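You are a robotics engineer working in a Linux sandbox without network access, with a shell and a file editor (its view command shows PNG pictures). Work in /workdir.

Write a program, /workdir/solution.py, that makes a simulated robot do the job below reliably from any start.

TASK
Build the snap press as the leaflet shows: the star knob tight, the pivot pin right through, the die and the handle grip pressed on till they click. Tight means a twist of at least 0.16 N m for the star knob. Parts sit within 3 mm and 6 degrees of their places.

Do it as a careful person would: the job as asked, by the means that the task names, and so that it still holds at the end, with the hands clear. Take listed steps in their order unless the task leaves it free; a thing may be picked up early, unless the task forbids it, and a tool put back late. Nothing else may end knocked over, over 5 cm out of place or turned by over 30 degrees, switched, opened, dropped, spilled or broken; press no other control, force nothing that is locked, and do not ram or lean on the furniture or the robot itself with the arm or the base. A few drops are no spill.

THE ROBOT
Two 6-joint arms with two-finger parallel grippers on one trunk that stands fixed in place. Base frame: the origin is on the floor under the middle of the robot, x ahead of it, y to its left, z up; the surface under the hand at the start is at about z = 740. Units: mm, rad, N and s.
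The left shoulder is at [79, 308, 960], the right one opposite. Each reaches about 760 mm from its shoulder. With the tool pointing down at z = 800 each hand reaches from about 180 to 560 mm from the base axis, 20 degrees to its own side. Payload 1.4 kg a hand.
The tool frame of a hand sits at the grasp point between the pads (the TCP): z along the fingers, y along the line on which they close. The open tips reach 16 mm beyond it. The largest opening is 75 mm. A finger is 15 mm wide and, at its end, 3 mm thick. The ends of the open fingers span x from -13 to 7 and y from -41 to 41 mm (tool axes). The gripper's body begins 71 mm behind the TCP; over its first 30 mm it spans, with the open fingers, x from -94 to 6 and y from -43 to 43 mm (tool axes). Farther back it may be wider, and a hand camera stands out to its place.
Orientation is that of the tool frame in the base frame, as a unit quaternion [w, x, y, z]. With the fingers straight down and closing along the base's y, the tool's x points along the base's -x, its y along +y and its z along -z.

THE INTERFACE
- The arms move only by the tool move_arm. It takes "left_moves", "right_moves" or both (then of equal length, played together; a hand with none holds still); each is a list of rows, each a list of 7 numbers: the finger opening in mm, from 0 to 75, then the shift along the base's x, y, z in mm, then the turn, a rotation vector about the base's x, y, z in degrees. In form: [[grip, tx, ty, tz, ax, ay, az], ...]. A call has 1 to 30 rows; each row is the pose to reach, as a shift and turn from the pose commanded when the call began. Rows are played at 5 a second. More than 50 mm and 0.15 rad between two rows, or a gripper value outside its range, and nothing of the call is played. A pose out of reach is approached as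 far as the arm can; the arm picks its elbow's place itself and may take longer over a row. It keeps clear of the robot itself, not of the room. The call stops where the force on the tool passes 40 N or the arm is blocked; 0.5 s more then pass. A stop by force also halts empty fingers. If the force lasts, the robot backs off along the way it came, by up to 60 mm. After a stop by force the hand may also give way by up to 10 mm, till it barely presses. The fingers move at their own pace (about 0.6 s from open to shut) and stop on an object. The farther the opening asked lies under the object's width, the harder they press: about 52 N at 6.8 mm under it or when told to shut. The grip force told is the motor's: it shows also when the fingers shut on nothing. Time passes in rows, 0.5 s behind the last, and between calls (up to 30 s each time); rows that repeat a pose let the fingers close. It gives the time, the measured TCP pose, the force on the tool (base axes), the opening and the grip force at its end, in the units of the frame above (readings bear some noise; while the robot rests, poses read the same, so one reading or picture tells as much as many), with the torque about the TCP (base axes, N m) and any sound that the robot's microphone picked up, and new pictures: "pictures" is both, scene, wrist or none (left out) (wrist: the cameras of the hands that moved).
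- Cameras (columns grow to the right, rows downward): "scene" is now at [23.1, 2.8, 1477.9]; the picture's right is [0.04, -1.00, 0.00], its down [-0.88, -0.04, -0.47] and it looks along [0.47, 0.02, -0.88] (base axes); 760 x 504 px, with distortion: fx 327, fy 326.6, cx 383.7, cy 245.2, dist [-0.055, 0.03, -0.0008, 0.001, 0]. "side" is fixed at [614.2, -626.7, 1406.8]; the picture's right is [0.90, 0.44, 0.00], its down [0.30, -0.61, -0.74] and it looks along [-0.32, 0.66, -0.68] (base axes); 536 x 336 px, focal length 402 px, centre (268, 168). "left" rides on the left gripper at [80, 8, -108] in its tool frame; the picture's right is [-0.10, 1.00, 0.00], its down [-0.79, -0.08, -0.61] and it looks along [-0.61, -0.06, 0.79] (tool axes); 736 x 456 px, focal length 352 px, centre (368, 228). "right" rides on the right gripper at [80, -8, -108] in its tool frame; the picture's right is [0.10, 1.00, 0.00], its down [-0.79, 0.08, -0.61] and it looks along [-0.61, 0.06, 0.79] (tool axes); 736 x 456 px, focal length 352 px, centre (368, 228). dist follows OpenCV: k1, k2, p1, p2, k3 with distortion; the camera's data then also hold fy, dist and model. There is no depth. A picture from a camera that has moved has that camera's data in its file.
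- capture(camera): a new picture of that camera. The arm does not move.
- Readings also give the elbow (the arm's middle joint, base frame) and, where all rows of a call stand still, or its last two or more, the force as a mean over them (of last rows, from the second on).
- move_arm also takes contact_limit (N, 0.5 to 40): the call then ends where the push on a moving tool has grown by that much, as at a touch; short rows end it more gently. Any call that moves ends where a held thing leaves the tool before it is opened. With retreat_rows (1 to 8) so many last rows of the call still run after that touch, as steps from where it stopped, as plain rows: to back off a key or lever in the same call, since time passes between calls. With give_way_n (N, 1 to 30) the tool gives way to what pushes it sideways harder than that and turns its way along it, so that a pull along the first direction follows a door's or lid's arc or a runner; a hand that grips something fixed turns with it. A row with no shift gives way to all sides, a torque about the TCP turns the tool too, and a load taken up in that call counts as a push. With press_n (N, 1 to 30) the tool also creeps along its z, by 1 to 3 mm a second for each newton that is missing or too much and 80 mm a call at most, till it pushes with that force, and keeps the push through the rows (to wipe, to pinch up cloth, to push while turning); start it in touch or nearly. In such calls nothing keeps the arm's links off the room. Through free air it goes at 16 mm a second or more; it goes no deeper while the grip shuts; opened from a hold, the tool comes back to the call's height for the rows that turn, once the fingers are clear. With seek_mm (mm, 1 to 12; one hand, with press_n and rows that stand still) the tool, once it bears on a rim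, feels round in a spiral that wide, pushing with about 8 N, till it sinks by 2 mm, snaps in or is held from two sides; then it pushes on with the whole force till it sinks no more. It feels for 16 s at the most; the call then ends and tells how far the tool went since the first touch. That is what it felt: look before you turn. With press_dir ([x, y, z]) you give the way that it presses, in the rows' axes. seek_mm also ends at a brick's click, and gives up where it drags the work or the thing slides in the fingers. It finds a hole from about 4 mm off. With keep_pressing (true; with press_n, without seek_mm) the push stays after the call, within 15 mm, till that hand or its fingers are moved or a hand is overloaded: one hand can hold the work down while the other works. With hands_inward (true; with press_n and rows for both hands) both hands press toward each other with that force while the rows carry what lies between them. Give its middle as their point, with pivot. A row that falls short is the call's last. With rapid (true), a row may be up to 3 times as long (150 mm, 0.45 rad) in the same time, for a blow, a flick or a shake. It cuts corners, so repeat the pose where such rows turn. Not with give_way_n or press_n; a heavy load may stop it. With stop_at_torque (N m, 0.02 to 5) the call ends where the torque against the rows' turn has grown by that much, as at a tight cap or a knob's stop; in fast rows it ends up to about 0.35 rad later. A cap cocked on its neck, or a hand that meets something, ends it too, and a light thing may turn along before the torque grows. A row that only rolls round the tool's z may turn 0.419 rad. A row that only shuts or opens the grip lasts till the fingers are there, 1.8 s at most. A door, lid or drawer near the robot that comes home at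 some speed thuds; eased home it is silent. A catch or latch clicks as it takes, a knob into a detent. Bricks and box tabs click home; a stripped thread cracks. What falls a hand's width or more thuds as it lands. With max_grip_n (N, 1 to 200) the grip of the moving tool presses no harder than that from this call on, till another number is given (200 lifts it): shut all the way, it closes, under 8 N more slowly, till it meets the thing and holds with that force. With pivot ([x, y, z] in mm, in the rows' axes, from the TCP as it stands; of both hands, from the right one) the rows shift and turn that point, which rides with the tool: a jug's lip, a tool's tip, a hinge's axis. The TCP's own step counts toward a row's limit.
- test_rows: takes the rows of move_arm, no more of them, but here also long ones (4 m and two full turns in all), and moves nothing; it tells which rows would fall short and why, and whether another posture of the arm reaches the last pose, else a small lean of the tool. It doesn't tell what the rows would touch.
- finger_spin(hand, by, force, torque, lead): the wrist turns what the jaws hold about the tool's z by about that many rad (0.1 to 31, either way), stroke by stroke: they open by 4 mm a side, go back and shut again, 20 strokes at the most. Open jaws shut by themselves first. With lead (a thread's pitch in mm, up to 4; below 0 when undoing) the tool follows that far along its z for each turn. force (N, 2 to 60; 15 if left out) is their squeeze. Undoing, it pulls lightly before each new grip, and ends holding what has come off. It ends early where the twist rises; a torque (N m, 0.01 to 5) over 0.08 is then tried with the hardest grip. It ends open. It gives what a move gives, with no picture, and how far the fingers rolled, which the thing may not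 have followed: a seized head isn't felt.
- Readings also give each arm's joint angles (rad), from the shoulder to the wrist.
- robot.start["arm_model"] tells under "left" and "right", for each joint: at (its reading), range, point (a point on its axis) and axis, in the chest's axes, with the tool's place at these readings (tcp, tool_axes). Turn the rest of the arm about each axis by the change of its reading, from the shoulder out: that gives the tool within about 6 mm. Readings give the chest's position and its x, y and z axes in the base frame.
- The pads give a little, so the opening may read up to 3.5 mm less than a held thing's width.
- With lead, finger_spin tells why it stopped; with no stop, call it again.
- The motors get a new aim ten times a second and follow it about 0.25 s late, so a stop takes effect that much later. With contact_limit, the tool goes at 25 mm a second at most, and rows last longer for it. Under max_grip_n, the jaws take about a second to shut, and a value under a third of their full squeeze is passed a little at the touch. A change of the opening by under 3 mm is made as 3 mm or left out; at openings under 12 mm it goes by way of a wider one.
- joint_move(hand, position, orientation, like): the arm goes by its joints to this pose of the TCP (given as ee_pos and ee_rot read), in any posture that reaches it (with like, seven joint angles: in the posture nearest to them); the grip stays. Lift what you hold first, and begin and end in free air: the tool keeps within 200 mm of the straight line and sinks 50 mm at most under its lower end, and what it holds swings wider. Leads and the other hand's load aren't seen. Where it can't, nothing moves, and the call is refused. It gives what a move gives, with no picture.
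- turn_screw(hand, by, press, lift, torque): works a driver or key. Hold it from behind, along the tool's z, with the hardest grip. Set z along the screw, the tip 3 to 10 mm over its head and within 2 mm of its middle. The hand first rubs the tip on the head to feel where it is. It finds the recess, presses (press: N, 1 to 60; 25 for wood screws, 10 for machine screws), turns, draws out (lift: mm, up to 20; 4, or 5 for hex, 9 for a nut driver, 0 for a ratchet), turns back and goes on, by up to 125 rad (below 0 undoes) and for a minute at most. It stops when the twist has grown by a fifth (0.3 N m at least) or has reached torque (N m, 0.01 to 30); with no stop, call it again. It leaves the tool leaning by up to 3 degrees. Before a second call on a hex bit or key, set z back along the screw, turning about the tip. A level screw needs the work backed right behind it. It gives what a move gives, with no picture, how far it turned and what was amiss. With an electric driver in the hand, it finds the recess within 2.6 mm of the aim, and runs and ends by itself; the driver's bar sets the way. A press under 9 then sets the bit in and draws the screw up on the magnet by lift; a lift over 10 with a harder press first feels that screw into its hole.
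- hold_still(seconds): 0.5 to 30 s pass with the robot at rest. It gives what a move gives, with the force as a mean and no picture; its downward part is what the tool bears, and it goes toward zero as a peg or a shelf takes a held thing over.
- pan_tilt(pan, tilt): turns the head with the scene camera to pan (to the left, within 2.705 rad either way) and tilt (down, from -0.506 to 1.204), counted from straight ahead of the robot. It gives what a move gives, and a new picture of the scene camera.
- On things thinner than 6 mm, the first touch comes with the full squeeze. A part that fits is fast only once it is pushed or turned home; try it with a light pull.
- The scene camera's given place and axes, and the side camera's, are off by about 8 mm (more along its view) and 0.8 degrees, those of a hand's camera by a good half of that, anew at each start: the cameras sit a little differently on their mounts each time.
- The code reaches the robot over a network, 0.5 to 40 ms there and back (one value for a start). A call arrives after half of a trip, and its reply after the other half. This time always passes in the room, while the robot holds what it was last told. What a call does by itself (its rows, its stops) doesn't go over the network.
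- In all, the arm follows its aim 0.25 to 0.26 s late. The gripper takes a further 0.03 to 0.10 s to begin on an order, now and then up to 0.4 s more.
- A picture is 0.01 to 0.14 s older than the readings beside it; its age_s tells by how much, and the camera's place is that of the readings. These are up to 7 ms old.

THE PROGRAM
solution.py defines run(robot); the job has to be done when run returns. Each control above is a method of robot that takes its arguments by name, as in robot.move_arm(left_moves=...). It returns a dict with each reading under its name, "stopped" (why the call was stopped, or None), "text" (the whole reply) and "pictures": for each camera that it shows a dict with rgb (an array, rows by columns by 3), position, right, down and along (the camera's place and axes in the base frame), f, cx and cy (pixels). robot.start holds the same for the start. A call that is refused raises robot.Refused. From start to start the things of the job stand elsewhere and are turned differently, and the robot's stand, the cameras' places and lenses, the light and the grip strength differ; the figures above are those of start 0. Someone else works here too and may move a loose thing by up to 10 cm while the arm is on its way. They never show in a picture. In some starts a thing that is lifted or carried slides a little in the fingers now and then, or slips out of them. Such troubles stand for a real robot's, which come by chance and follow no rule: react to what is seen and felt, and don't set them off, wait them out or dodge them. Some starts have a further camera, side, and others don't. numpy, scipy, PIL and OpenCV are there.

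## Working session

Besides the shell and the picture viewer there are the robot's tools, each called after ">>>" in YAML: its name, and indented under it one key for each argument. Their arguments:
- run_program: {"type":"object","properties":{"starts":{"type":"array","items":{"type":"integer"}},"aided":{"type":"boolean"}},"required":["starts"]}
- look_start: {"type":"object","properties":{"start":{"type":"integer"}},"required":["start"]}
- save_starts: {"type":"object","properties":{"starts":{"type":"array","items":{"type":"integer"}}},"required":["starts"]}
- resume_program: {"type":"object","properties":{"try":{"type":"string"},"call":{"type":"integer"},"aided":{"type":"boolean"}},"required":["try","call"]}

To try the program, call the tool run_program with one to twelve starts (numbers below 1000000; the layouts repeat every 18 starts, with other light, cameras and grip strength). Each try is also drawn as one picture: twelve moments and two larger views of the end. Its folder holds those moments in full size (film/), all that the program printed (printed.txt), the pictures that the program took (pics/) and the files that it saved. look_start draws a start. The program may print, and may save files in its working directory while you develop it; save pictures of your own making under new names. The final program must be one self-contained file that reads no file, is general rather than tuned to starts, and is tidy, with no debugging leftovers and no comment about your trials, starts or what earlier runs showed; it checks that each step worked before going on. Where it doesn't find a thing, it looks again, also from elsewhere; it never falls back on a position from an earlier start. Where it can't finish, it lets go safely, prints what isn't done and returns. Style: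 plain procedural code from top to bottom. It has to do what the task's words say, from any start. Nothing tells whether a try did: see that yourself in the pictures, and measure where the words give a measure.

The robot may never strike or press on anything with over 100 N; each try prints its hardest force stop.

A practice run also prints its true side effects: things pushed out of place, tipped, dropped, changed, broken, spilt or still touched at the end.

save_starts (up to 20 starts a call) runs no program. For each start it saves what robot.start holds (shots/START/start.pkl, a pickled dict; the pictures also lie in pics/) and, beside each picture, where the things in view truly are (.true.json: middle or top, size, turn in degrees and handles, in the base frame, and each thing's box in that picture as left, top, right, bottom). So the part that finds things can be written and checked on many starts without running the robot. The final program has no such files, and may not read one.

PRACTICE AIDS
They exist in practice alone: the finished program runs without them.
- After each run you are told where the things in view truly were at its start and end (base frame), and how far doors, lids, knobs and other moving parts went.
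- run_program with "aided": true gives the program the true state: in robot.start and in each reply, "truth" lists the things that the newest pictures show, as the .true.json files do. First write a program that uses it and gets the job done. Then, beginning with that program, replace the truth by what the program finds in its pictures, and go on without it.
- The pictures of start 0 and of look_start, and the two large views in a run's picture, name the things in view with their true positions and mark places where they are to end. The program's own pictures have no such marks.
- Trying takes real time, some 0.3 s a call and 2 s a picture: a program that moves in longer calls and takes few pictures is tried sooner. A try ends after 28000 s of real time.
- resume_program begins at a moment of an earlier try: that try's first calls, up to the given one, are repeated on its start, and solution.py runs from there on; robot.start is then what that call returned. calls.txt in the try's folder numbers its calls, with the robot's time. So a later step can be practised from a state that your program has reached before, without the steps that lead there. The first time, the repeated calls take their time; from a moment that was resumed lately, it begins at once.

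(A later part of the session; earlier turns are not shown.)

```bash
cd /workdir && cat src/c_vision.py src/d_arm.py src/e_plan.py
```

```text
# ------------------------------------------------------------------ pictures

def paint_score(colours, paint):
    """How well colours suit a paint, from 0 to 1."""
    r, g, b = colours[..., 0], colours[..., 1], colours[..., 2]
    top = np.maximum(np.maximum(r, g), b) + 8
    if paint == 'green':
        return ramp((g - np.maximum(r, b * 1.04)) / top, .03, .13) * ramp((g - r) / top, .1, .25)
    if paint == 'red':
        return ramp((r - np.maximum(g, b)) / top, .3, .5) * ramp((g - b) / top, .2, .1)
    if paint == 'brass':
        return ramp((np.minimum(g, r) - b) / top, .25, .42) * ramp((r - g) / top, -.1, 0)
    if paint == 'wood':
        return ramp((r - b) / top, .1, .2) * ramp((r - g) / top, .3, .2)
    if paint == 'board':
        return ramp((b - r) / top, -.12, 0) * ramp((g - b) / top, .2, .1)
    if paint in ('steel', 'coil', 'black', 'finger', 'paper'):
        return ramp((top - 8 - np.minimum(np.minimum(r, g), b)) / (top + 15), .42, .25)
    return np.ones_like(r)


def project(view, X):
    """Pixels of points given in the camera's frame."""
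    return X[..., :2] / np.maximum(X[..., 2:], 1e-3) * view['f'] + view['centre']


def in_picture(view, X, border=4):
    uv = project(view, X)
    return (X[..., 2] > 25) & np.all((uv > border) & (uv < np.array(view['rgb'].shape[1::-1]) - 1 - border), -1)


def ray_entry(solid_, eye, rays):
    """At what multiple of their length rays enter a solid; infinite where they miss it."""
    entry = np.full(len(rays), np.inf)
    middle = solid_['middle'] - eye
    near = np.nonzero(middle @ middle - (rays @ middle) ** 2 / np.sum(rays * rays, 1) < solid_['radius'] ** 2)[0]
    if len(near):
        planes = solid_['planes']
        slope = rays[near] @ planes[:, :3].T + 1e-12
        t = -(planes[:, :3] @ eye + planes[:, 3]) / slope
        first, last = np.where(slope < 0, t, -np.inf).max(1), np.where(slope > 0, t, np.inf).min(1)
        entry[near] = np.where((first < last) & (last > 0), first, np.inf)
    return entry


def outline(view, model, T, others=(), spacing=4.):
    """Points on the visible edges of a model at pose T in the camera's frame, with their normals."""
    V, ends, kind = model['V'], model['ends'], model['kind']
    facing = np.einsum('ekj,ej->ek', model['normals'], unit(inv(T)[:3, 3] - V[ends[:, 0]]))
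    rim = (facing[:, 0] * facing[:, 1] < 0) & (kind != DRAWN)
    shown = rim | (kind == CREASE) & (facing.min(1) > .12) | (kind == DRAWN) & (facing[:, 0] > .2)
    shown = np.nonzero(shown & (model['paint'] != PAINTS.index('none')))[0]
    A, B = apply(T, V[ends[shown, 0]]), apply(T, V[ends[shown, 1]])
    length = norm(np.cross(B - A, unit(A + B))) * view['f'] / np.maximum((A[:, 2] + B[:, 2]) / 2, 60)
    run_up = np.cumsum(length)
    stations = np.arange(spacing / 2, length.sum(), spacing)
    k = np.minimum(np.searchsorted(run_up, stations), len(length) - 1)
    X = B[k] - (B - A)[k] * ((run_up[k] - stations) / length[k])[:, None]
    inside = in_picture(view, X)
    edge, along, X = shown[k][inside], (B - A)[k][inside], X[inside]

    def flat(direction):
        return (direction - X * direction[:, 2:] / X[:, 2:])[:, :2]
    normal = unit(flat(along))[:, ::-1] * [1, -1]
    outward = np.where(kind[edge, None] == DRAWN, model['normals'][edge, 1], model['normals'][edge].sum(1))
    normal *= np.where(np.sum(normal * flat(outward @ T[:3, :3].T), 1) < 0, -1, 1)[:, None]

    # One ray just inside each edge tells if it is hidden, one just outside what lies behind it.
    n, aside = len(X), np.c_[normal, np.zeros(len(X))] * X[:, 2:] / view['f']
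    rays = np.vstack([X - .3 * aside, X + 1.5 * aside])
    clear = 1 - .8 / norm(X) - .004 * (kind[edge] == DRAWN)
    seen, behind, depth = np.ones(n, bool), np.zeros(n, int), np.full(n, np.inf)
    for j, (other, place) in enumerate([(model, T)] + list(others)):
        eye, local = inv(place)[:3, 3], rays @ place[:3, :3]
        for number, solid_ in enumerate(other['solids']):
            entry = ray_entry(solid_, eye, local)
            if j == 0:
                entry[np.tile(model['owner'][edge] == number, 2)] = np.inf
            seen &= (entry[:n] > clear) & (entry[n:] > .96)
            behind[entry[n:] < depth] = solid_['paint']
            depth = np.minimum(depth, entry[n:])
    paint = model['paint'][edge]
    faint = (kind[edge] != DRAWN) & (~rim[edge] | (behind == paint))
    seen &= ~(faint & rim[edge] & (depth < 1.012))
    points = dict(X=apply(inv(T), X), uv=project(view, X), normal=normal, paint=paint, faint=faint, edge=edge)
    return {key: value[seen] for key, value in points.items()}


def edge_gate(paint, inner, outer):
    """How well the colours on the two sides of an edge suit a thing of this paint."""
    within, beyond = paint_score(inner, paint), paint_score(outer, paint)
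    darker = ramp((outer.mean(-1) - inner.mean(-1)) / (outer.mean(-1) + 10), -.05, .25)
    if paint in ('green', 'red', 'brass', 'board', 'wood', 'paper'):
        return within * (1 - .9 * beyond)
    if paint in ('black', 'finger'):
        return within * np.maximum(.3 + .7 * darker, 1 - beyond)
    return darker if paint == 'hole' else within


def find_edges(view, points, reach):
    """The best edges along each point's normal: their offsets in pixels, and their weights."""
    s, normal = np.arange(-reach - 4, reach + 4.01, .5), points['normal']
    colour = 0
    for k in (-1, 0, 1):
        P = (points['uv'] + k * normal[:, ::-1] * [-1, 1])[:, None] + normal[:, None] * s[:, None]
        colour = colour + cv2.remap(view['image'], P.astype(np.float32), None, cv2.INTER_LINEAR,
                                    borderMode=cv2.BORDER_REPLICATE) / 3
    change = colour[:, 3:] - colour[:, :-3]
    grey = change.mean(2)
    slope = np.sqrt(grey ** 2 + 3 * np.mean((change - grey[..., None]) ** 2, 2))
    s, colour = (s[3:] + s[:-3]) / 2, (colour[:, 1:-2] + colour[:, 2:-1]) / 2
    before, peak, after = slope[:, 4:-6], slope[:, 5:-5], slope[:, 6:-4]
    offset = s[5:-5] + .25 * np.clip((after - before) / np.maximum(2 * peak - before - after, 1e-6), -1, 1)
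    inner, outer = colour[:, :-10], colour[:, 10:]
    contrast = peak / (12 + .12 * np.maximum(inner.mean(2), outer.mean(2)))
    weight = contrast ** 2 / (contrast ** 2 + .25) * ((peak >= before) & (peak > after))
    weight *= ramp(peak / (cv2.dilate(slope, np.ones((1, 13), np.uint8))[:, 5:-5] + 1e-3), .1, .6)
    for paint in np.unique(points['paint']):
        i, name = points['paint'] == paint, PAINTS[paint]
        weight[i] *= np.where(points['faint'][i, None], .4 * paint_score(inner[i], name) * paint_score(outer[i], name),
                              .03 + .97 * edge_gate(name, inner[i], outer[i]))
    best = np.argsort(-weight, 1)[:, :5]
    return np.take_along_axis(offset, best, 1), np.take_along_axis(weight, best, 1)


def pull(view, points, edges, T, blur):
    """How the edges found pull on a model at pose T: normal equations for a step, and their support."""
    X, (offset, weight) = apply(T, points['X']), edges
    moved = np.sum((project(view, X) - points['uv']) * points['normal'], 1)
    near = weight * np.exp(-.5 * ((offset - moved[:, None]) / blur) ** 2)
    total = near.sum(1)
    miss = (near * offset).sum(1) / np.maximum(total, 1e-9) - moved
    trust = total / (total + .25) / (blur ** 2 + 1)
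    by_shift = np.c_[points['normal'], -np.sum(points['normal'] * X[:, :2], 1) / X[:, 2]] * view['f'] / X[:, 2:]
    by_shift = by_shift @ T[:3, :3]
    J = np.c_[by_shift, np.cross(points['X'], by_shift)]
    return J.T @ (J * trust[:, None]), J.T @ (trust * miss), near.max(1)[~points['faint']]


WIDE = ((20, (10, 7, 5)), (10, (4, 3, 2)), (5, (2, 1.2, 1)))
NEAR = ((8, (4, 3, 2)), (5, (2, 1.2, 1)))
FINE = ((4, (1.5, 1)),)


def shot(view, camera, slack, others=()):
    """A picture for fitting: its camera's pose, that pose's covariance, and what else stands in it."""
    return dict(view=view, look=inv(camera), slack=slack, others=[(m, inv(camera) @ T) for m, T in others])


def fit(model, T, doubt, shots, rounds=NEAR, prior=None):
    """Lays a model onto the edges in several pictures, from pose T.

    The pose is known beforehand as prior, with covariance doubt. Gives the pose, its covariance,
    the share of its outline that lies on edges, and what each picture says by itself.
    """
    prior, known = T if prior is None else prior, np.linalg.inv(doubt)
    each = [dict(shot=s, T=s['look'] @ T, H=np.zeros((6, 6)), g=np.zeros(6), support=np.zeros(0)) for s in shots]
    H = known
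    for reach, blurs in rounds:
        live = []
        for e in each:
            e['points'] = outline(e['shot']['view'], model, e['T'], e['shot']['others'])
            if len(e['points']['X']) >= 6:
                e['edges'] = find_edges(e['shot']['view'], e['points'], reach)
                live.append(e)
        for blur in np.repeat(blurs, 3):
            H, g = known, -known @ gap(prior, T)
            for e in live:
                e['H'], e['g'], e['support'] = pull(e['shot']['view'], e['points'], e['edges'], e['T'], blur)
                e['g'] = e['g'] + e['H'] @ gap(e['shot']['look'] @ T, e['T'])
                carry = adjoint(inv(e['T']))
                e['slack'] = carry @ e['shot']['slack'] @ carry.T
                e['share'] = np.linalg.inv(np.eye(6) + e['H'] @ e['slack'])
                H, g = H + e['share'] @ e['H'], g + e['share'] @ e['g']
            move = np.linalg.solve(H, g)
            T = T @ step(move)
            for e in live:
                e['g'] = e['g'] - e['H'] @ move
                e['T'] = e['shot']['look'] @ T @ step(e['slack'] @ e['share'] @ e['g'])
    support = np.concatenate([e['support'] for e in each] + [np.zeros(0)])
    return dict(T=T, doubt=np.linalg.inv(H), score=support.sum() / (len(support) + 4), count=len(support), each=each)


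# ------------------------------------------------------------------ the arms' geometry

SIDE = {'left': 1, 'right': -1}
OTHER = {'left': 'right', 'right': 'left'}
DOWN = ry(180)
LINKS = [(2, shift(0, 0, 0)), (1, shift(20, 0, 0)), (1, shift(0, 0, 264)),
         (1, shift(245, 0, 60)), (0, shift(0, 0, -74)), (2, shift(0, 0, 0))]
FLANGE = shift(-44, 0, -166.3) @ DOWN
LOW = np.array([-2.5, -1.536, -1.536, -3.107, -1.536, -2.059])
HIGH = np.array([2.5, 2.059, 1.483, -.035, 1.536, 2.059])
MIDDLE = np.array([0, .3, .1, -.6, 0, 0])
MASSES = [(1, (0, 0, 132), 1.2), (2, (122, 0, 30), .9), (3, (0, 0, 0), .4), (4, (0, 0, 0), .35),
          (6, (-44, 0, -90), .7)]

# What is calibrated for each arm, and how far off each figure may be at first.
FOOT, TOOL, OFFSET, SCALE, SAG, SLACK = (slice(k, k + 6) for k in range(0, 36, 6))
DOUBT = np.r_[[20] * 3, [.02] * 3, [6] * 3, [.015] * 3, [.045] * 6, [.008] * 6,
              [1e-5, .002, .004, .005, .005, 1e-5], [.0015] * 6]
USUAL = np.zeros(36)
USUAL[SAG] = 0, .001, .004, .005, .005, 0


def chain(q):
    """Frames of the six links and the tool, seen from the arm's foot."""
    q = np.asarray(q, float)
    T, frames = np.eye(4), []
    for k, (axis, link) in enumerate(LINKS):
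        T = T @ link @ spin(axis, q[..., k])
        frames.append(T)
    return np.stack(frames + [T @ FLANGE], -3)


def unchain(T):
    """Joint angles for tool poses seen from the arm's foot, and their room to the limits."""
    wrist = (T @ inv(FLANGE))[..., :3, 3]
    yaw = np.arctan2(wrist[..., 1], wrist[..., 0])
    M = spin(2, -yaw) @ T @ DOWN
    pitch = np.arctan2(M[..., 0, 2], M[..., 2, 2])
    x = np.hypot(wrist[..., 0], wrist[..., 1]) + 74 * np.sin(pitch) - 20
    z = wrist[..., 2] + 74 * np.cos(pitch)
    upper, fore, span = 264, math.hypot(245, 60), np.hypot(x, z)
    bend = np.arccos(np.clip((span ** 2 - upper ** 2 - fore ** 2) / (2 * upper * fore), -1, 1))
    shoulder = np.arctan2(x, z) - np.arctan2(fore * np.sin(bend), upper + fore * np.cos(bend))
    elbow = bend - math.atan2(245, 60)
    q = np.stack([yaw, shoulder, elbow, pitch - shoulder - elbow,
                  -np.arcsin(np.clip(M[..., 1, 2], -1, 1)), np.arctan2(M[..., 1, 0], M[..., 1, 1])], -1)
    return q, np.minimum(joint_room(q), (upper + fore - span) / 100)


def joint_room(q):
    return np.minimum(q - LOW, HIGH - q).min(-1)


def screws(frames):
    """How the tool shifts and turns for each joint's turn: six columns in the frames' axes."""
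    axes = np.array([frames[k, :3, axis] for k, (axis, _) in enumerate(LINKS)])
    return np.c_[np.cross(axes, frames[6, :3, 3] - frames[:6, :3, 3]), axes].T


def weight_torques(q, load):
    """The torques in N m with which the arm's weight, and a load in kg, pull on the joints."""
    frames = chain(q)
    axes = screws(frames)[3:].T
    torque = np.zeros(6)
    for link, centre, mass in MASSES + [(6, (0, 0, 0), load)]:
        lever = apply(frames[link], centre) - frames[:6, :3, 3]
        torque += (np.arange(6) <= link) * np.sum(np.cross(lever, -UP * mass * .00981) * axes, 1)
    return torque


def error_terms(q, way, load):
    """What each joint's offset, scale, sag and slack are multiplied by."""
    return np.array([np.ones(6), q - MIDDLE, weight_torques(q, load), way])


def joint_error(arm, q, way=np.zeros(6), load=0):
    """How far the joints truly stand from their readings q."""
    return np.sum(arm['model'][OFFSET.start:].reshape(4, 6) * error_terms(q, way, load), 0)


def foot(arm):
    return state['site'] @ arm['foot'] @ step(arm['model'][FOOT])


def frames_at(arm, q):
    """Link and tool frames in the work frame, for true joint angles."""
    frames = foot(arm) @ chain(q)
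    frames[..., 6, :, :] = frames[..., 6, :, :] @ step(arm['model'][TOOL])
    return frames


def tool_at(arm, q):
    return frames_at(arm, q)[..., 6, :, :]


def joints_for(arm, T):
    """True joint angles for tool poses in the work frame, and their room to the limits."""
    q, room = unchain(inv(foot(arm)) @ T @ inv(step(arm['model'][TOOL])))
    read = q - arm['model'][OFFSET]
    reach = (516.2 - norm(chain(read)[..., 3, :3, 3] - chain(read)[..., 1, :3, 3])) / 100
    return q, np.minimum(np.minimum(room, joint_room(read)), reach)


def read_joints(reply, hand):
    """A hand's joint readings in the convention of chain(), sharpened by its position reading."""
    s, r = SIDE[hand], reply[hand + '_joint angles']
    q = np.array([-s * r[0], r[1], r[3] - math.pi / 2, r[4] - math.pi / 2, s * (r[5] - math.pi / 2), s * r[6]])
    frames = shift(60, 300 * s, 960) @ chain(q)
    J = screws(frames)[:3]
    miss = reply[hand + '_ee_pos'] - frames[6, :3, 3]
    return q + J.T @ np.linalg.solve(J @ J.T + np.eye(3) * 300 ** 2, miss)


# ------------------------------------------------------------------ keeping clear

def block(x0, x1, y0, y1, z0, z1):
    return build(solid(slab(x0, x1, y0, y1, z0, z1), 'none'))


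def finger_balls():
    """Balls that fill the finger on the +y side, for a closed hand."""
    balls = []
    for z in (13, 8, 2, -5, -13, -23, -35, -48, -60):
        front, back, outer = (np.interp(-z, -FINGER[:, 0], FINGER[:, k]) for k in (1, 2, 3))
        r = max(outer / 2, 1.6)
        count = min(4, int((front - back) / 7) + 2)
        balls += [(x, r, z, r) for x in np.linspace(back + r, front + 1 - r, count)]
    return np.array(balls)


FINGER_BALLS = finger_balls()
HAND_BALLS = np.array([(x, y, -80, 17) for x in (-81, -56, -31, -7) for y in (-34, -11, 11, 34)]
                      + [(-44, 0, z, 34) for z in (-110, -135, -160)] + [(-85, 0, -105, 22)]
                      + [(x, 0, -128, 11) for x in (0, 20, 40, 60)] + [(87, 0, -118, 26)], float)
LINK_BALLS = {3: [(0, 0, 0, 46), (0, 0, -74, 40), (62, 0, -70, 44)],
              2: [(x, 0, 60, 46) for x in (0, 60, 120, 180)],
              1: [(0, 0, z, 50) for z in (264, 210, 140, 70, 0)]}
STAND = block(-300, 100, -300, 300, -130, -65)
POLE = block(-90, 30, -50, 50, 890, 1600)
FAR = 40.


def balls_at(arm, q, opening, held=None):
    """Centres (for each row of joint angles) and radii of the balls that stand for an arm."""
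    frames = frames_at(arm, np.atleast_2d(q))
    finger = FINGER_BALLS + [0, opening / 2, 0, 0]
    groups = [(6, finger), (6, finger * [1, -1, 1, 1]), (6, HAND_BALLS)]
    if held:
        skin = apply(held['T'], MODELS[held['name']]['skin'])
        groups.append((6, np.c_[skin, np.zeros(len(skin))]))
    groups += [(link, np.array(balls, float)) for link, balls in LINK_BALLS.items()]
    centres = [b[:, :3] @ np.swapaxes(frames[:, k, :3, :3], 1, 2) + frames[:, None, k, :3, 3] for k, b in groups]
    return np.concatenate(centres, 1), np.concatenate([b[:, 3] for _, b in groups])


def distance_to(world, points, radii=0.):
    """How far balls are from the nearest solid of the world, up to FAR."""
    flat, radii = points.reshape(-1, 3), np.broadcast_to(radii, points.shape[:-1]).ravel()
    best, reach = np.full(len(flat), FAR), radii + FAR
    for model, T in world:
        corners = apply(T, model['V'])
        low, high = corners.min(0), corners.max(0)
        near = np.nonzero(flat[:, 2] < high[2] + reach)[0]
        for k in (1, 0):
            near = near[np.abs(flat[near, k] - (low[k] + high[k]) / 2) < (high[k] - low[k]) / 2 + reach[near]]
        local = apply(inv(T), flat[near])
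        for solid_ in model['solids']:
            corner = solid_['box'][3]
            x, y, z = (np.abs(local - solid_['middle']) - solid_['box'][:3] + [corner, corner, 0]).T
            side = np.hypot(np.maximum(x, 0), np.maximum(y, 0)) + np.minimum(np.maximum(x, y), 0) - corner
            away = np.hypot(np.maximum(side, 0), np.maximum(z, 0)) + np.minimum(np.maximum(side, z), 0)
            best[near] = np.minimum(best[near], away - radii[near])
    return best.reshape(points.shape[:-1])


def surroundings(*without):
    """Everything that an arm must not touch, as models with their poses."""
    things = [(MODELS[name], T) for name, T in state['things'].items() if name not in without]
    robot = [(STAND, foot(arm)) for arm in state['arms'].values()] + [(POLE, state['site'])]
    return things + robot + list(state['fixtures'].values())


def clearance(arm, q, world, opening=None, held=None, alone=False):
    """The least gap between an arm and the world, itself and (unless alone) the other arm."""
    centres, radii = balls_at(arm, q, arm['opening'] if opening is None else opening, held)
    least = distance_to(world, centres[:, :-3], radii[:-3]).min(1)
    hand = np.nonzero(radii > 10)[0][:-sum(map(len, LINK_BALLS.values()))]
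    pairs = [(hand, centres[:, -3:], radii[-3:] - 15)]
    if not alone:
        other = state['arms'][OTHER[arm['hand']]]
        theirs, sizes = balls_at(other, other['q'], other['opening'], other['held'])
        near = (sizes > 4) & (norm(theirs[0, :, None] - centres[:, -11]).min(1) < 400)
        pairs.append((np.nonzero(radii > 4)[0], theirs[:, near], sizes[near] + 15))
    for mine, theirs, sizes in pairs:
        if len(sizes):
            a = centres[:, mine]
            square = np.sum(a * a, -1)[..., None] + np.sum(theirs ** 2, -1)[:, None] - 2 * a @ np.swapaxes(theirs, 1, 2)
            least = np.minimum(least, (np.sqrt(np.maximum(square, 0)) - radii[mine, None] - sizes).min((1, 2)))
    return least


LEVERAGE = np.array([600, 600, 450, 260, 190, 130])


def travel(a, b):
    """About how far any point of an arm goes between two sets of joint angles."""
    return norm((a - b) * LEVERAGE)


def find_path(arm, goal, world, margin):
    """Joint angles that lead clear of everything from where the arm is to goal, or None."""
    def gaps(q):
        return clearance(arm, q, world, held=arm['held'])
    ends = np.array([arm['q'], goal])
    end_gaps = gaps(ends)

    def free(a, b):
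        q = np.linspace(a, b, int(travel(a, b) / 12) + 2)
        wanted = np.min([g - 1.5 + .12 * travel(q, e) for e, g in zip(ends, end_gaps)], 0)
        return np.all(gaps(q) >= np.minimum(wanted, margin))
    if free(*ends):
        return list(ends)
    nodes = [ends]
    for T in tool_at(arm, ends):
        inward = unit((foot(arm)[:3, 3] - T[:3, 3]) * [1, 1, 0])
        q, room = joints_for(arm, np.array([pose(None, UP * up + inward * back) @ T for up, back in
                                            zip(*grid([30, 70, 120, 180, 240], [0, 40, 100]))]))
        nodes.append(q[room > .02])
    nodes.append(np.linspace(*ends, 7)[rng.integers(0, 7, 90)] + rng.normal(0, .3, (90, 6)) - [0, .25, 0, 0, 0, 0])
    nodes.append(np.linspace(*ends, 3)[rng.integers(0, 3, 20)] * [1, 0, 0, 0, 0, 1] + [0, -.1, -.1, -.3, 0, 0])
    extra = np.vstack(nodes[1:])
    extra = extra[joint_room(extra - arm['model'][OFFSET]) > .03]
    nodes = np.vstack([ends, extra[gaps(extra) > margin]])
    length = travel(nodes[:, None], nodes) + 60
    tried = set()
    for _ in range(150):
        cost, before = dijkstra(length, indices=0, return_predecessors=True)
        if cost[1] > 1e5:
            break
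        route = [1]
        while route[0]:
            route.insert(0, before[route[0]])
        for a, b in zip(route, route[1:]):
            if (a, b) not in tried and not free(nodes[a], nodes[b]):
                length[a, b] = length[b, a] = 1e6
                break
            tried.add((a, b))
        else:
            return list(nodes[route])
    return None
```

```bash
cd /workdir && cat src/f_move.py src/g_calib.py
```

```text
# ------------------------------------------------------------------ moving

class Setback(Exception):
    """Something did not go as planned; the step may be tried again."""


def load_of(arm):
    return WEIGHT.get(arm['held']['name'], 0) if arm['held'] else 0


def take_readings(reply):
    """Notes where both arms are after a call."""
    for hand, arm in state['arms'].items():
        read = read_joints(reply, hand)
        arm['way'] = np.clip(arm['way'] + (read - arm.get('read', read)) / .004, -1, 1)
        arm['read'], arm['width'] = read, float(reply[hand + '_grip_width'])
        arm['force'] = state['site'][:3, :3] @ reply[hand + '_contact_force']
        arm['moment'] = state['site'][:3, :3] @ reply[hand + '_moment']
        place_arm(arm)


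def place_arm(arm):
    arm['q'] = arm['read'] + joint_error(arm, arm['read'], arm['way'], load_of(arm))
    arm['T'] = tool_at(arm, arm['q'])


def readings_for(arm, q):
    """The readings at which the joints truly stand at q."""
    read = q - arm['model'][OFFSET]
    return q - joint_error(arm, read, load=load_of(arm))


def play(arm, aims, openings=None, **options):
    """Commands a row of joint readings, one after the other. Gives the robot's last reply."""
    openings = np.broadcast_to(arm['opening'] if openings is None else openings, len(aims))
    poses = arm['foot'] @ chain(np.asarray(aims))[:, 6]
    for first in range(0, len(poses), 30):
        start = arm['foot'] @ chain(arm['aim'])[6]
        rows = [np.r_[opening, T[:3, 3] - start[:3, 3], np.degrees(rotvec(T[:3, :3] @ start[:3, :3].T))].tolist()
                for T, opening in zip(poses[first:first + 30], openings[first:])]
        reply = state['robot'].move_arm(**{arm['hand'] + '_moves': rows}, **options)
        take_readings(reply)
        arm['aim'], arm['opening'] = np.array(aims[first + len(rows) - 1]), rows[-1][0]
        state['heard'] += reply['text']
        trace(arm, rows, reply)  #DBG
        if reply['stopped'] or 'out of reach' in reply['text']:
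            arm['aim'] = arm['read']
            break
    return reply


def rows_between(a, b, pace):
    """Joint angles from a to b, near enough to each other for one row each."""
    T = chain(np.linspace(a, b, 21))[:, 6]
    moved = norm(np.diff(T[:, :3, 3], axis=0)).max() * 20
    turned = norm(rotvec(T[1:, :3, :3] @ np.swapaxes(T[:-1, :3, :3], 1, 2))).max() * 20
    return list(np.linspace(a, b, int(max(moved / pace, turned / min(.135, pace / 150))) + 2)[1:])


def move_to(arm, q, margin=15, without=(), **options):
    """Takes an arm through free air to the true joint angles q."""
    path = find_path(arm, q, surroundings(*without), margin)
    if path is None:
        path = find_path(arm, q, surroundings(*without), margin / 2)
    if path is None:
        raise Setback('no free way for the %s arm' % arm['hand'])
    corners, aims = [arm['aim']] + [readings_for(arm, q) for q in path[1:]], []
    for a, b in zip(corners, corners[1:]):
        rows = rows_between(a, b, 30 if arm['held'] else 42)
        aims += [(a + rows[0]) / 2] + rows[:-1] + [(b + ([a] + rows)[-2]) / 2, b]
    reply = play(arm, aims + aims[-1:], **options)
    if reply['stopped']:
        raise Setback('the %s arm was stopped: %s' % (arm['hand'], reply['stopped']))
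    return reply


def commanded(arm):
    """The pose that the tool has been told to take."""
    return tool_at(arm, arm['aim'] + joint_error(arm, arm['aim'], load=load_of(arm)))


def follow(arm, poses, **options):
    """Commands the tool through poses, one row each."""
    q, room = joints_for(arm, np.array(poses))
    if room.min() < -.02:
        raise Setback('the %s arm does not reach far enough' % arm['hand'])
    return play(arm, [readings_for(arm, angles) for angles in q], **options)


def glide(arm, T, pace=10, **options):
    """Commands the tool along a straight line to pose T."""
    start = commanded(arm)
    way = gap(start, T)
    rows = int(max(norm(way[:3]) / pace, norm(way[3:]) / .1)) + 1
    return follow(arm, [start @ step(way * k / rows) for k in range(1, rows + 1)], **options)


def settle(arm, T, within=1.):
    """Makes up for what the soft joints leave between the tool and pose T."""
    for _ in range(5):
        miss = gap(arm['T'], T)
        if norm(miss[:3]) < within and norm(miss[3:]) < within * .01:
            break
        glide(arm, commanded(arm) @ step(.8 * miss))


def set_opening(arm, opening, **options):
    return play(arm, [arm['aim']] * 2, opening, **options)


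def park(arm):
    move_to(arm, np.array([.75 * SIDE[arm['hand']], -.2, .25, -.25, 0, 0]))


# ------------------------------------------------------------------ calibrating the arms on the press

POSTURE_SLACK = spread(.4, .1)
RIGID = spread(.05, .02)


def nominal_mount(hand):
    s = SIDE[hand]
    along, right = unit([-.61, -.06 * s, .79]), np.array([-.0985 * s, .995, 0])
    right = unit(right - along * (along @ right))
    return pose(np.array([right, np.cross(along, right), along]).T, (80, 8 * s, -108))


def new_view(rgb, f, centre, **more):
    return dict(rgb=rgb, image=rgb.astype(np.float32), f=float(f), centre=np.array(centre, float) - .5, **more)


def arms_as_balls(*hands):
    return [balls_at(arm, arm['q'], arm['opening']) for arm in map(state['arms'].get, hands)]


def take_view(arm):
    """A picture of a hand's camera, with all that is needed to tell where it was taken."""
    picture = state['robot'].capture(camera=arm['hand'])['pictures'][arm['hand']]
    return new_view(picture['rgb'], picture['f'], (picture['cx'], picture['cy']), hand=arm['hand'],
                    read=arm['read'], way=arm['way'], load=load_of(arm), width=min(arm['width'], 75),
                    arms=arms_as_balls(OTHER[arm['hand']]))


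def camera_of(view):
    """A view's camera pose by its arm's calibration, and how that pose depends on the calibration."""
    arm = state['arms'][view['hand']]
    terms = error_terms(view['read'], view['way'], view['load'])
    frames = chain(view['read'] + np.sum(arm['model'][OFFSET.start:].reshape(4, 6) * terms, 0))
    eye = step(arm['model'][TOOL]) @ arm['mount']
    to_tool = adjoint(inv(eye)) @ adjoint(pose(frames[6, :3, :3].T))
    by_joint = to_tool @ screws(frames)
    J = np.hstack([adjoint(inv(frames[6] @ eye)), adjoint(inv(arm['mount']))] + [by_joint * row for row in terms])
    return foot(arm) @ frames[6] @ eye, J


def camera_doubt(view):
    J = camera_of(view)[1]
    return J @ state['arms'][view['hand']]['doubt'] @ J.T + POSTURE_SLACK


def fingers_in(view, camera):
    """The hand's own fingers as a thing that stands in its picture."""
    return fingers(round(view['width'])), camera @ inv(state['arms'][view['hand']]['mount'])


def world_shot(view, *without, slack=POSTURE_SLACK * 2):
    """A view made ready for fitting a thing in the work frame."""
    others = [(MODELS[name], T) for name, T in state['things'].items() if name not in without]
    if 'hand' not in view:
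        return shot(view, view['camera'], spread(2, .25), others)
    camera = camera_of(view)[0]
    return shot(view, camera, slack, others + [fingers_in(view, camera)])


def find_mount(arm, views):
    """Finds where the camera sits on the hand from the fingers in its pictures."""
    nominal = nominal_mount(arm['hand'])
    carry = adjoint(nominal)
    doubt = carry @ spread(5, .4) @ carry.T
    shots = [shot(view, nominal, RIGID) for view in views]
    tries = [fit(fingers(75), shift(0, y, z), doubt, shots[:2], WIDE, np.eye(4)) for y in (-5, 0, 5) for z in (-5, 0, 5)]
    found = fit(fingers(75), max(tries, key=lambda t: t['score'])['T'], doubt, shots, NEAR, np.eye(4))
    note('mount', arm['hand'], found['score'], gap(nominal, inv(found['T']) @ nominal))  #DBG
    arm['mount'] = inv(found['T']) @ nominal


def sight_press(view):
    """Measures a view's camera pose on the press, and notes it for the calibration if it is sound."""
    picture, doubt = world_shot(view, 'press', slack=RIGID), camera_doubt(view)
    camera = inv(picture['look'])
    unsure = math.sqrt(np.trace(doubt[3:5, 3:5]) + np.trace(doubt[:2, :2]) / 250 ** 2)
    starts = [np.eye(4)]
    if unsure > .025:
        turns = grid(*[np.arange(-3, 4) * .055] * 2)
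        starts = [camera @ step([0, 0, 0, a, b, 0]) @ picture['look']
                  for a, b in zip(*turns) if math.hypot(a, b) < 2.5 * unsure]
    doubt = adjoint(camera) @ doubt @ adjoint(camera).T * 2
    rounds = WIDE if unsure > .008 else NEAR
    tries = [fit(MODELS['press'], T, doubt, [picture], rounds[:2], np.eye(4)) for T in starts]
    found = fit(MODELS['press'], max(tries, key=merit)['T'], doubt, [picture], FINE, np.eye(4))
    note('sight', view['hand'], round(unsure / DEG, 2), round(found['score'], 2), found['count'])  #DBG
    if found['score'] < .4 or found['count'] < (150 if unsure > .025 else 40):
        return False
    seen = found['each'][0]
    carry = adjoint(inv(seen['T']))
    H, g = carry.T @ seen['H'] @ carry, -carry.T @ seen['g']
    share = np.linalg.inv(np.eye(6) + H @ POSTURE_SLACK)
    view['sighting'] = inv(picture['look'] @ found['T']), share @ H, share @ g
    return True


def merit(found):
    return found['score'] * found['count'] ** .25


def calibrate(arm):
    """Fits an arm's errors to all its sightings of the press; those that disagree count less."""
    for turn in range(4):
        H = np.diag(DOUBT ** -2.)
        g = H @ (USUAL - arm['model'])
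        for view in arm['sightings']:
            (camera, J), (seen, A, b) = camera_of(view), view['sighting']
            b = b - A @ gap(seen, camera)
            view['misfit'] = b @ np.linalg.solve(A + np.linalg.inv(spread(50, 10)), b)
            weight = 1 / (1 + view['misfit'] / 25) if turn else 1
            H, g = H + weight * J.T @ A @ J, g + weight * J.T @ b
        arm['doubt'] = np.linalg.inv(H)
        arm['model'] = arm['model'] + arm['doubt'] @ g
    place_arm(arm)


def learn_from(view):
    """Improves the arm's calibration with a new view, if the press shows in it."""
    if sight_press(view):
        arm = state['arms'][view['hand']]
        arm['sightings'].append({key: view[key] for key in ('hand', 'read', 'way', 'load', 'sighting')})
        calibrate(arm)
    return view
```

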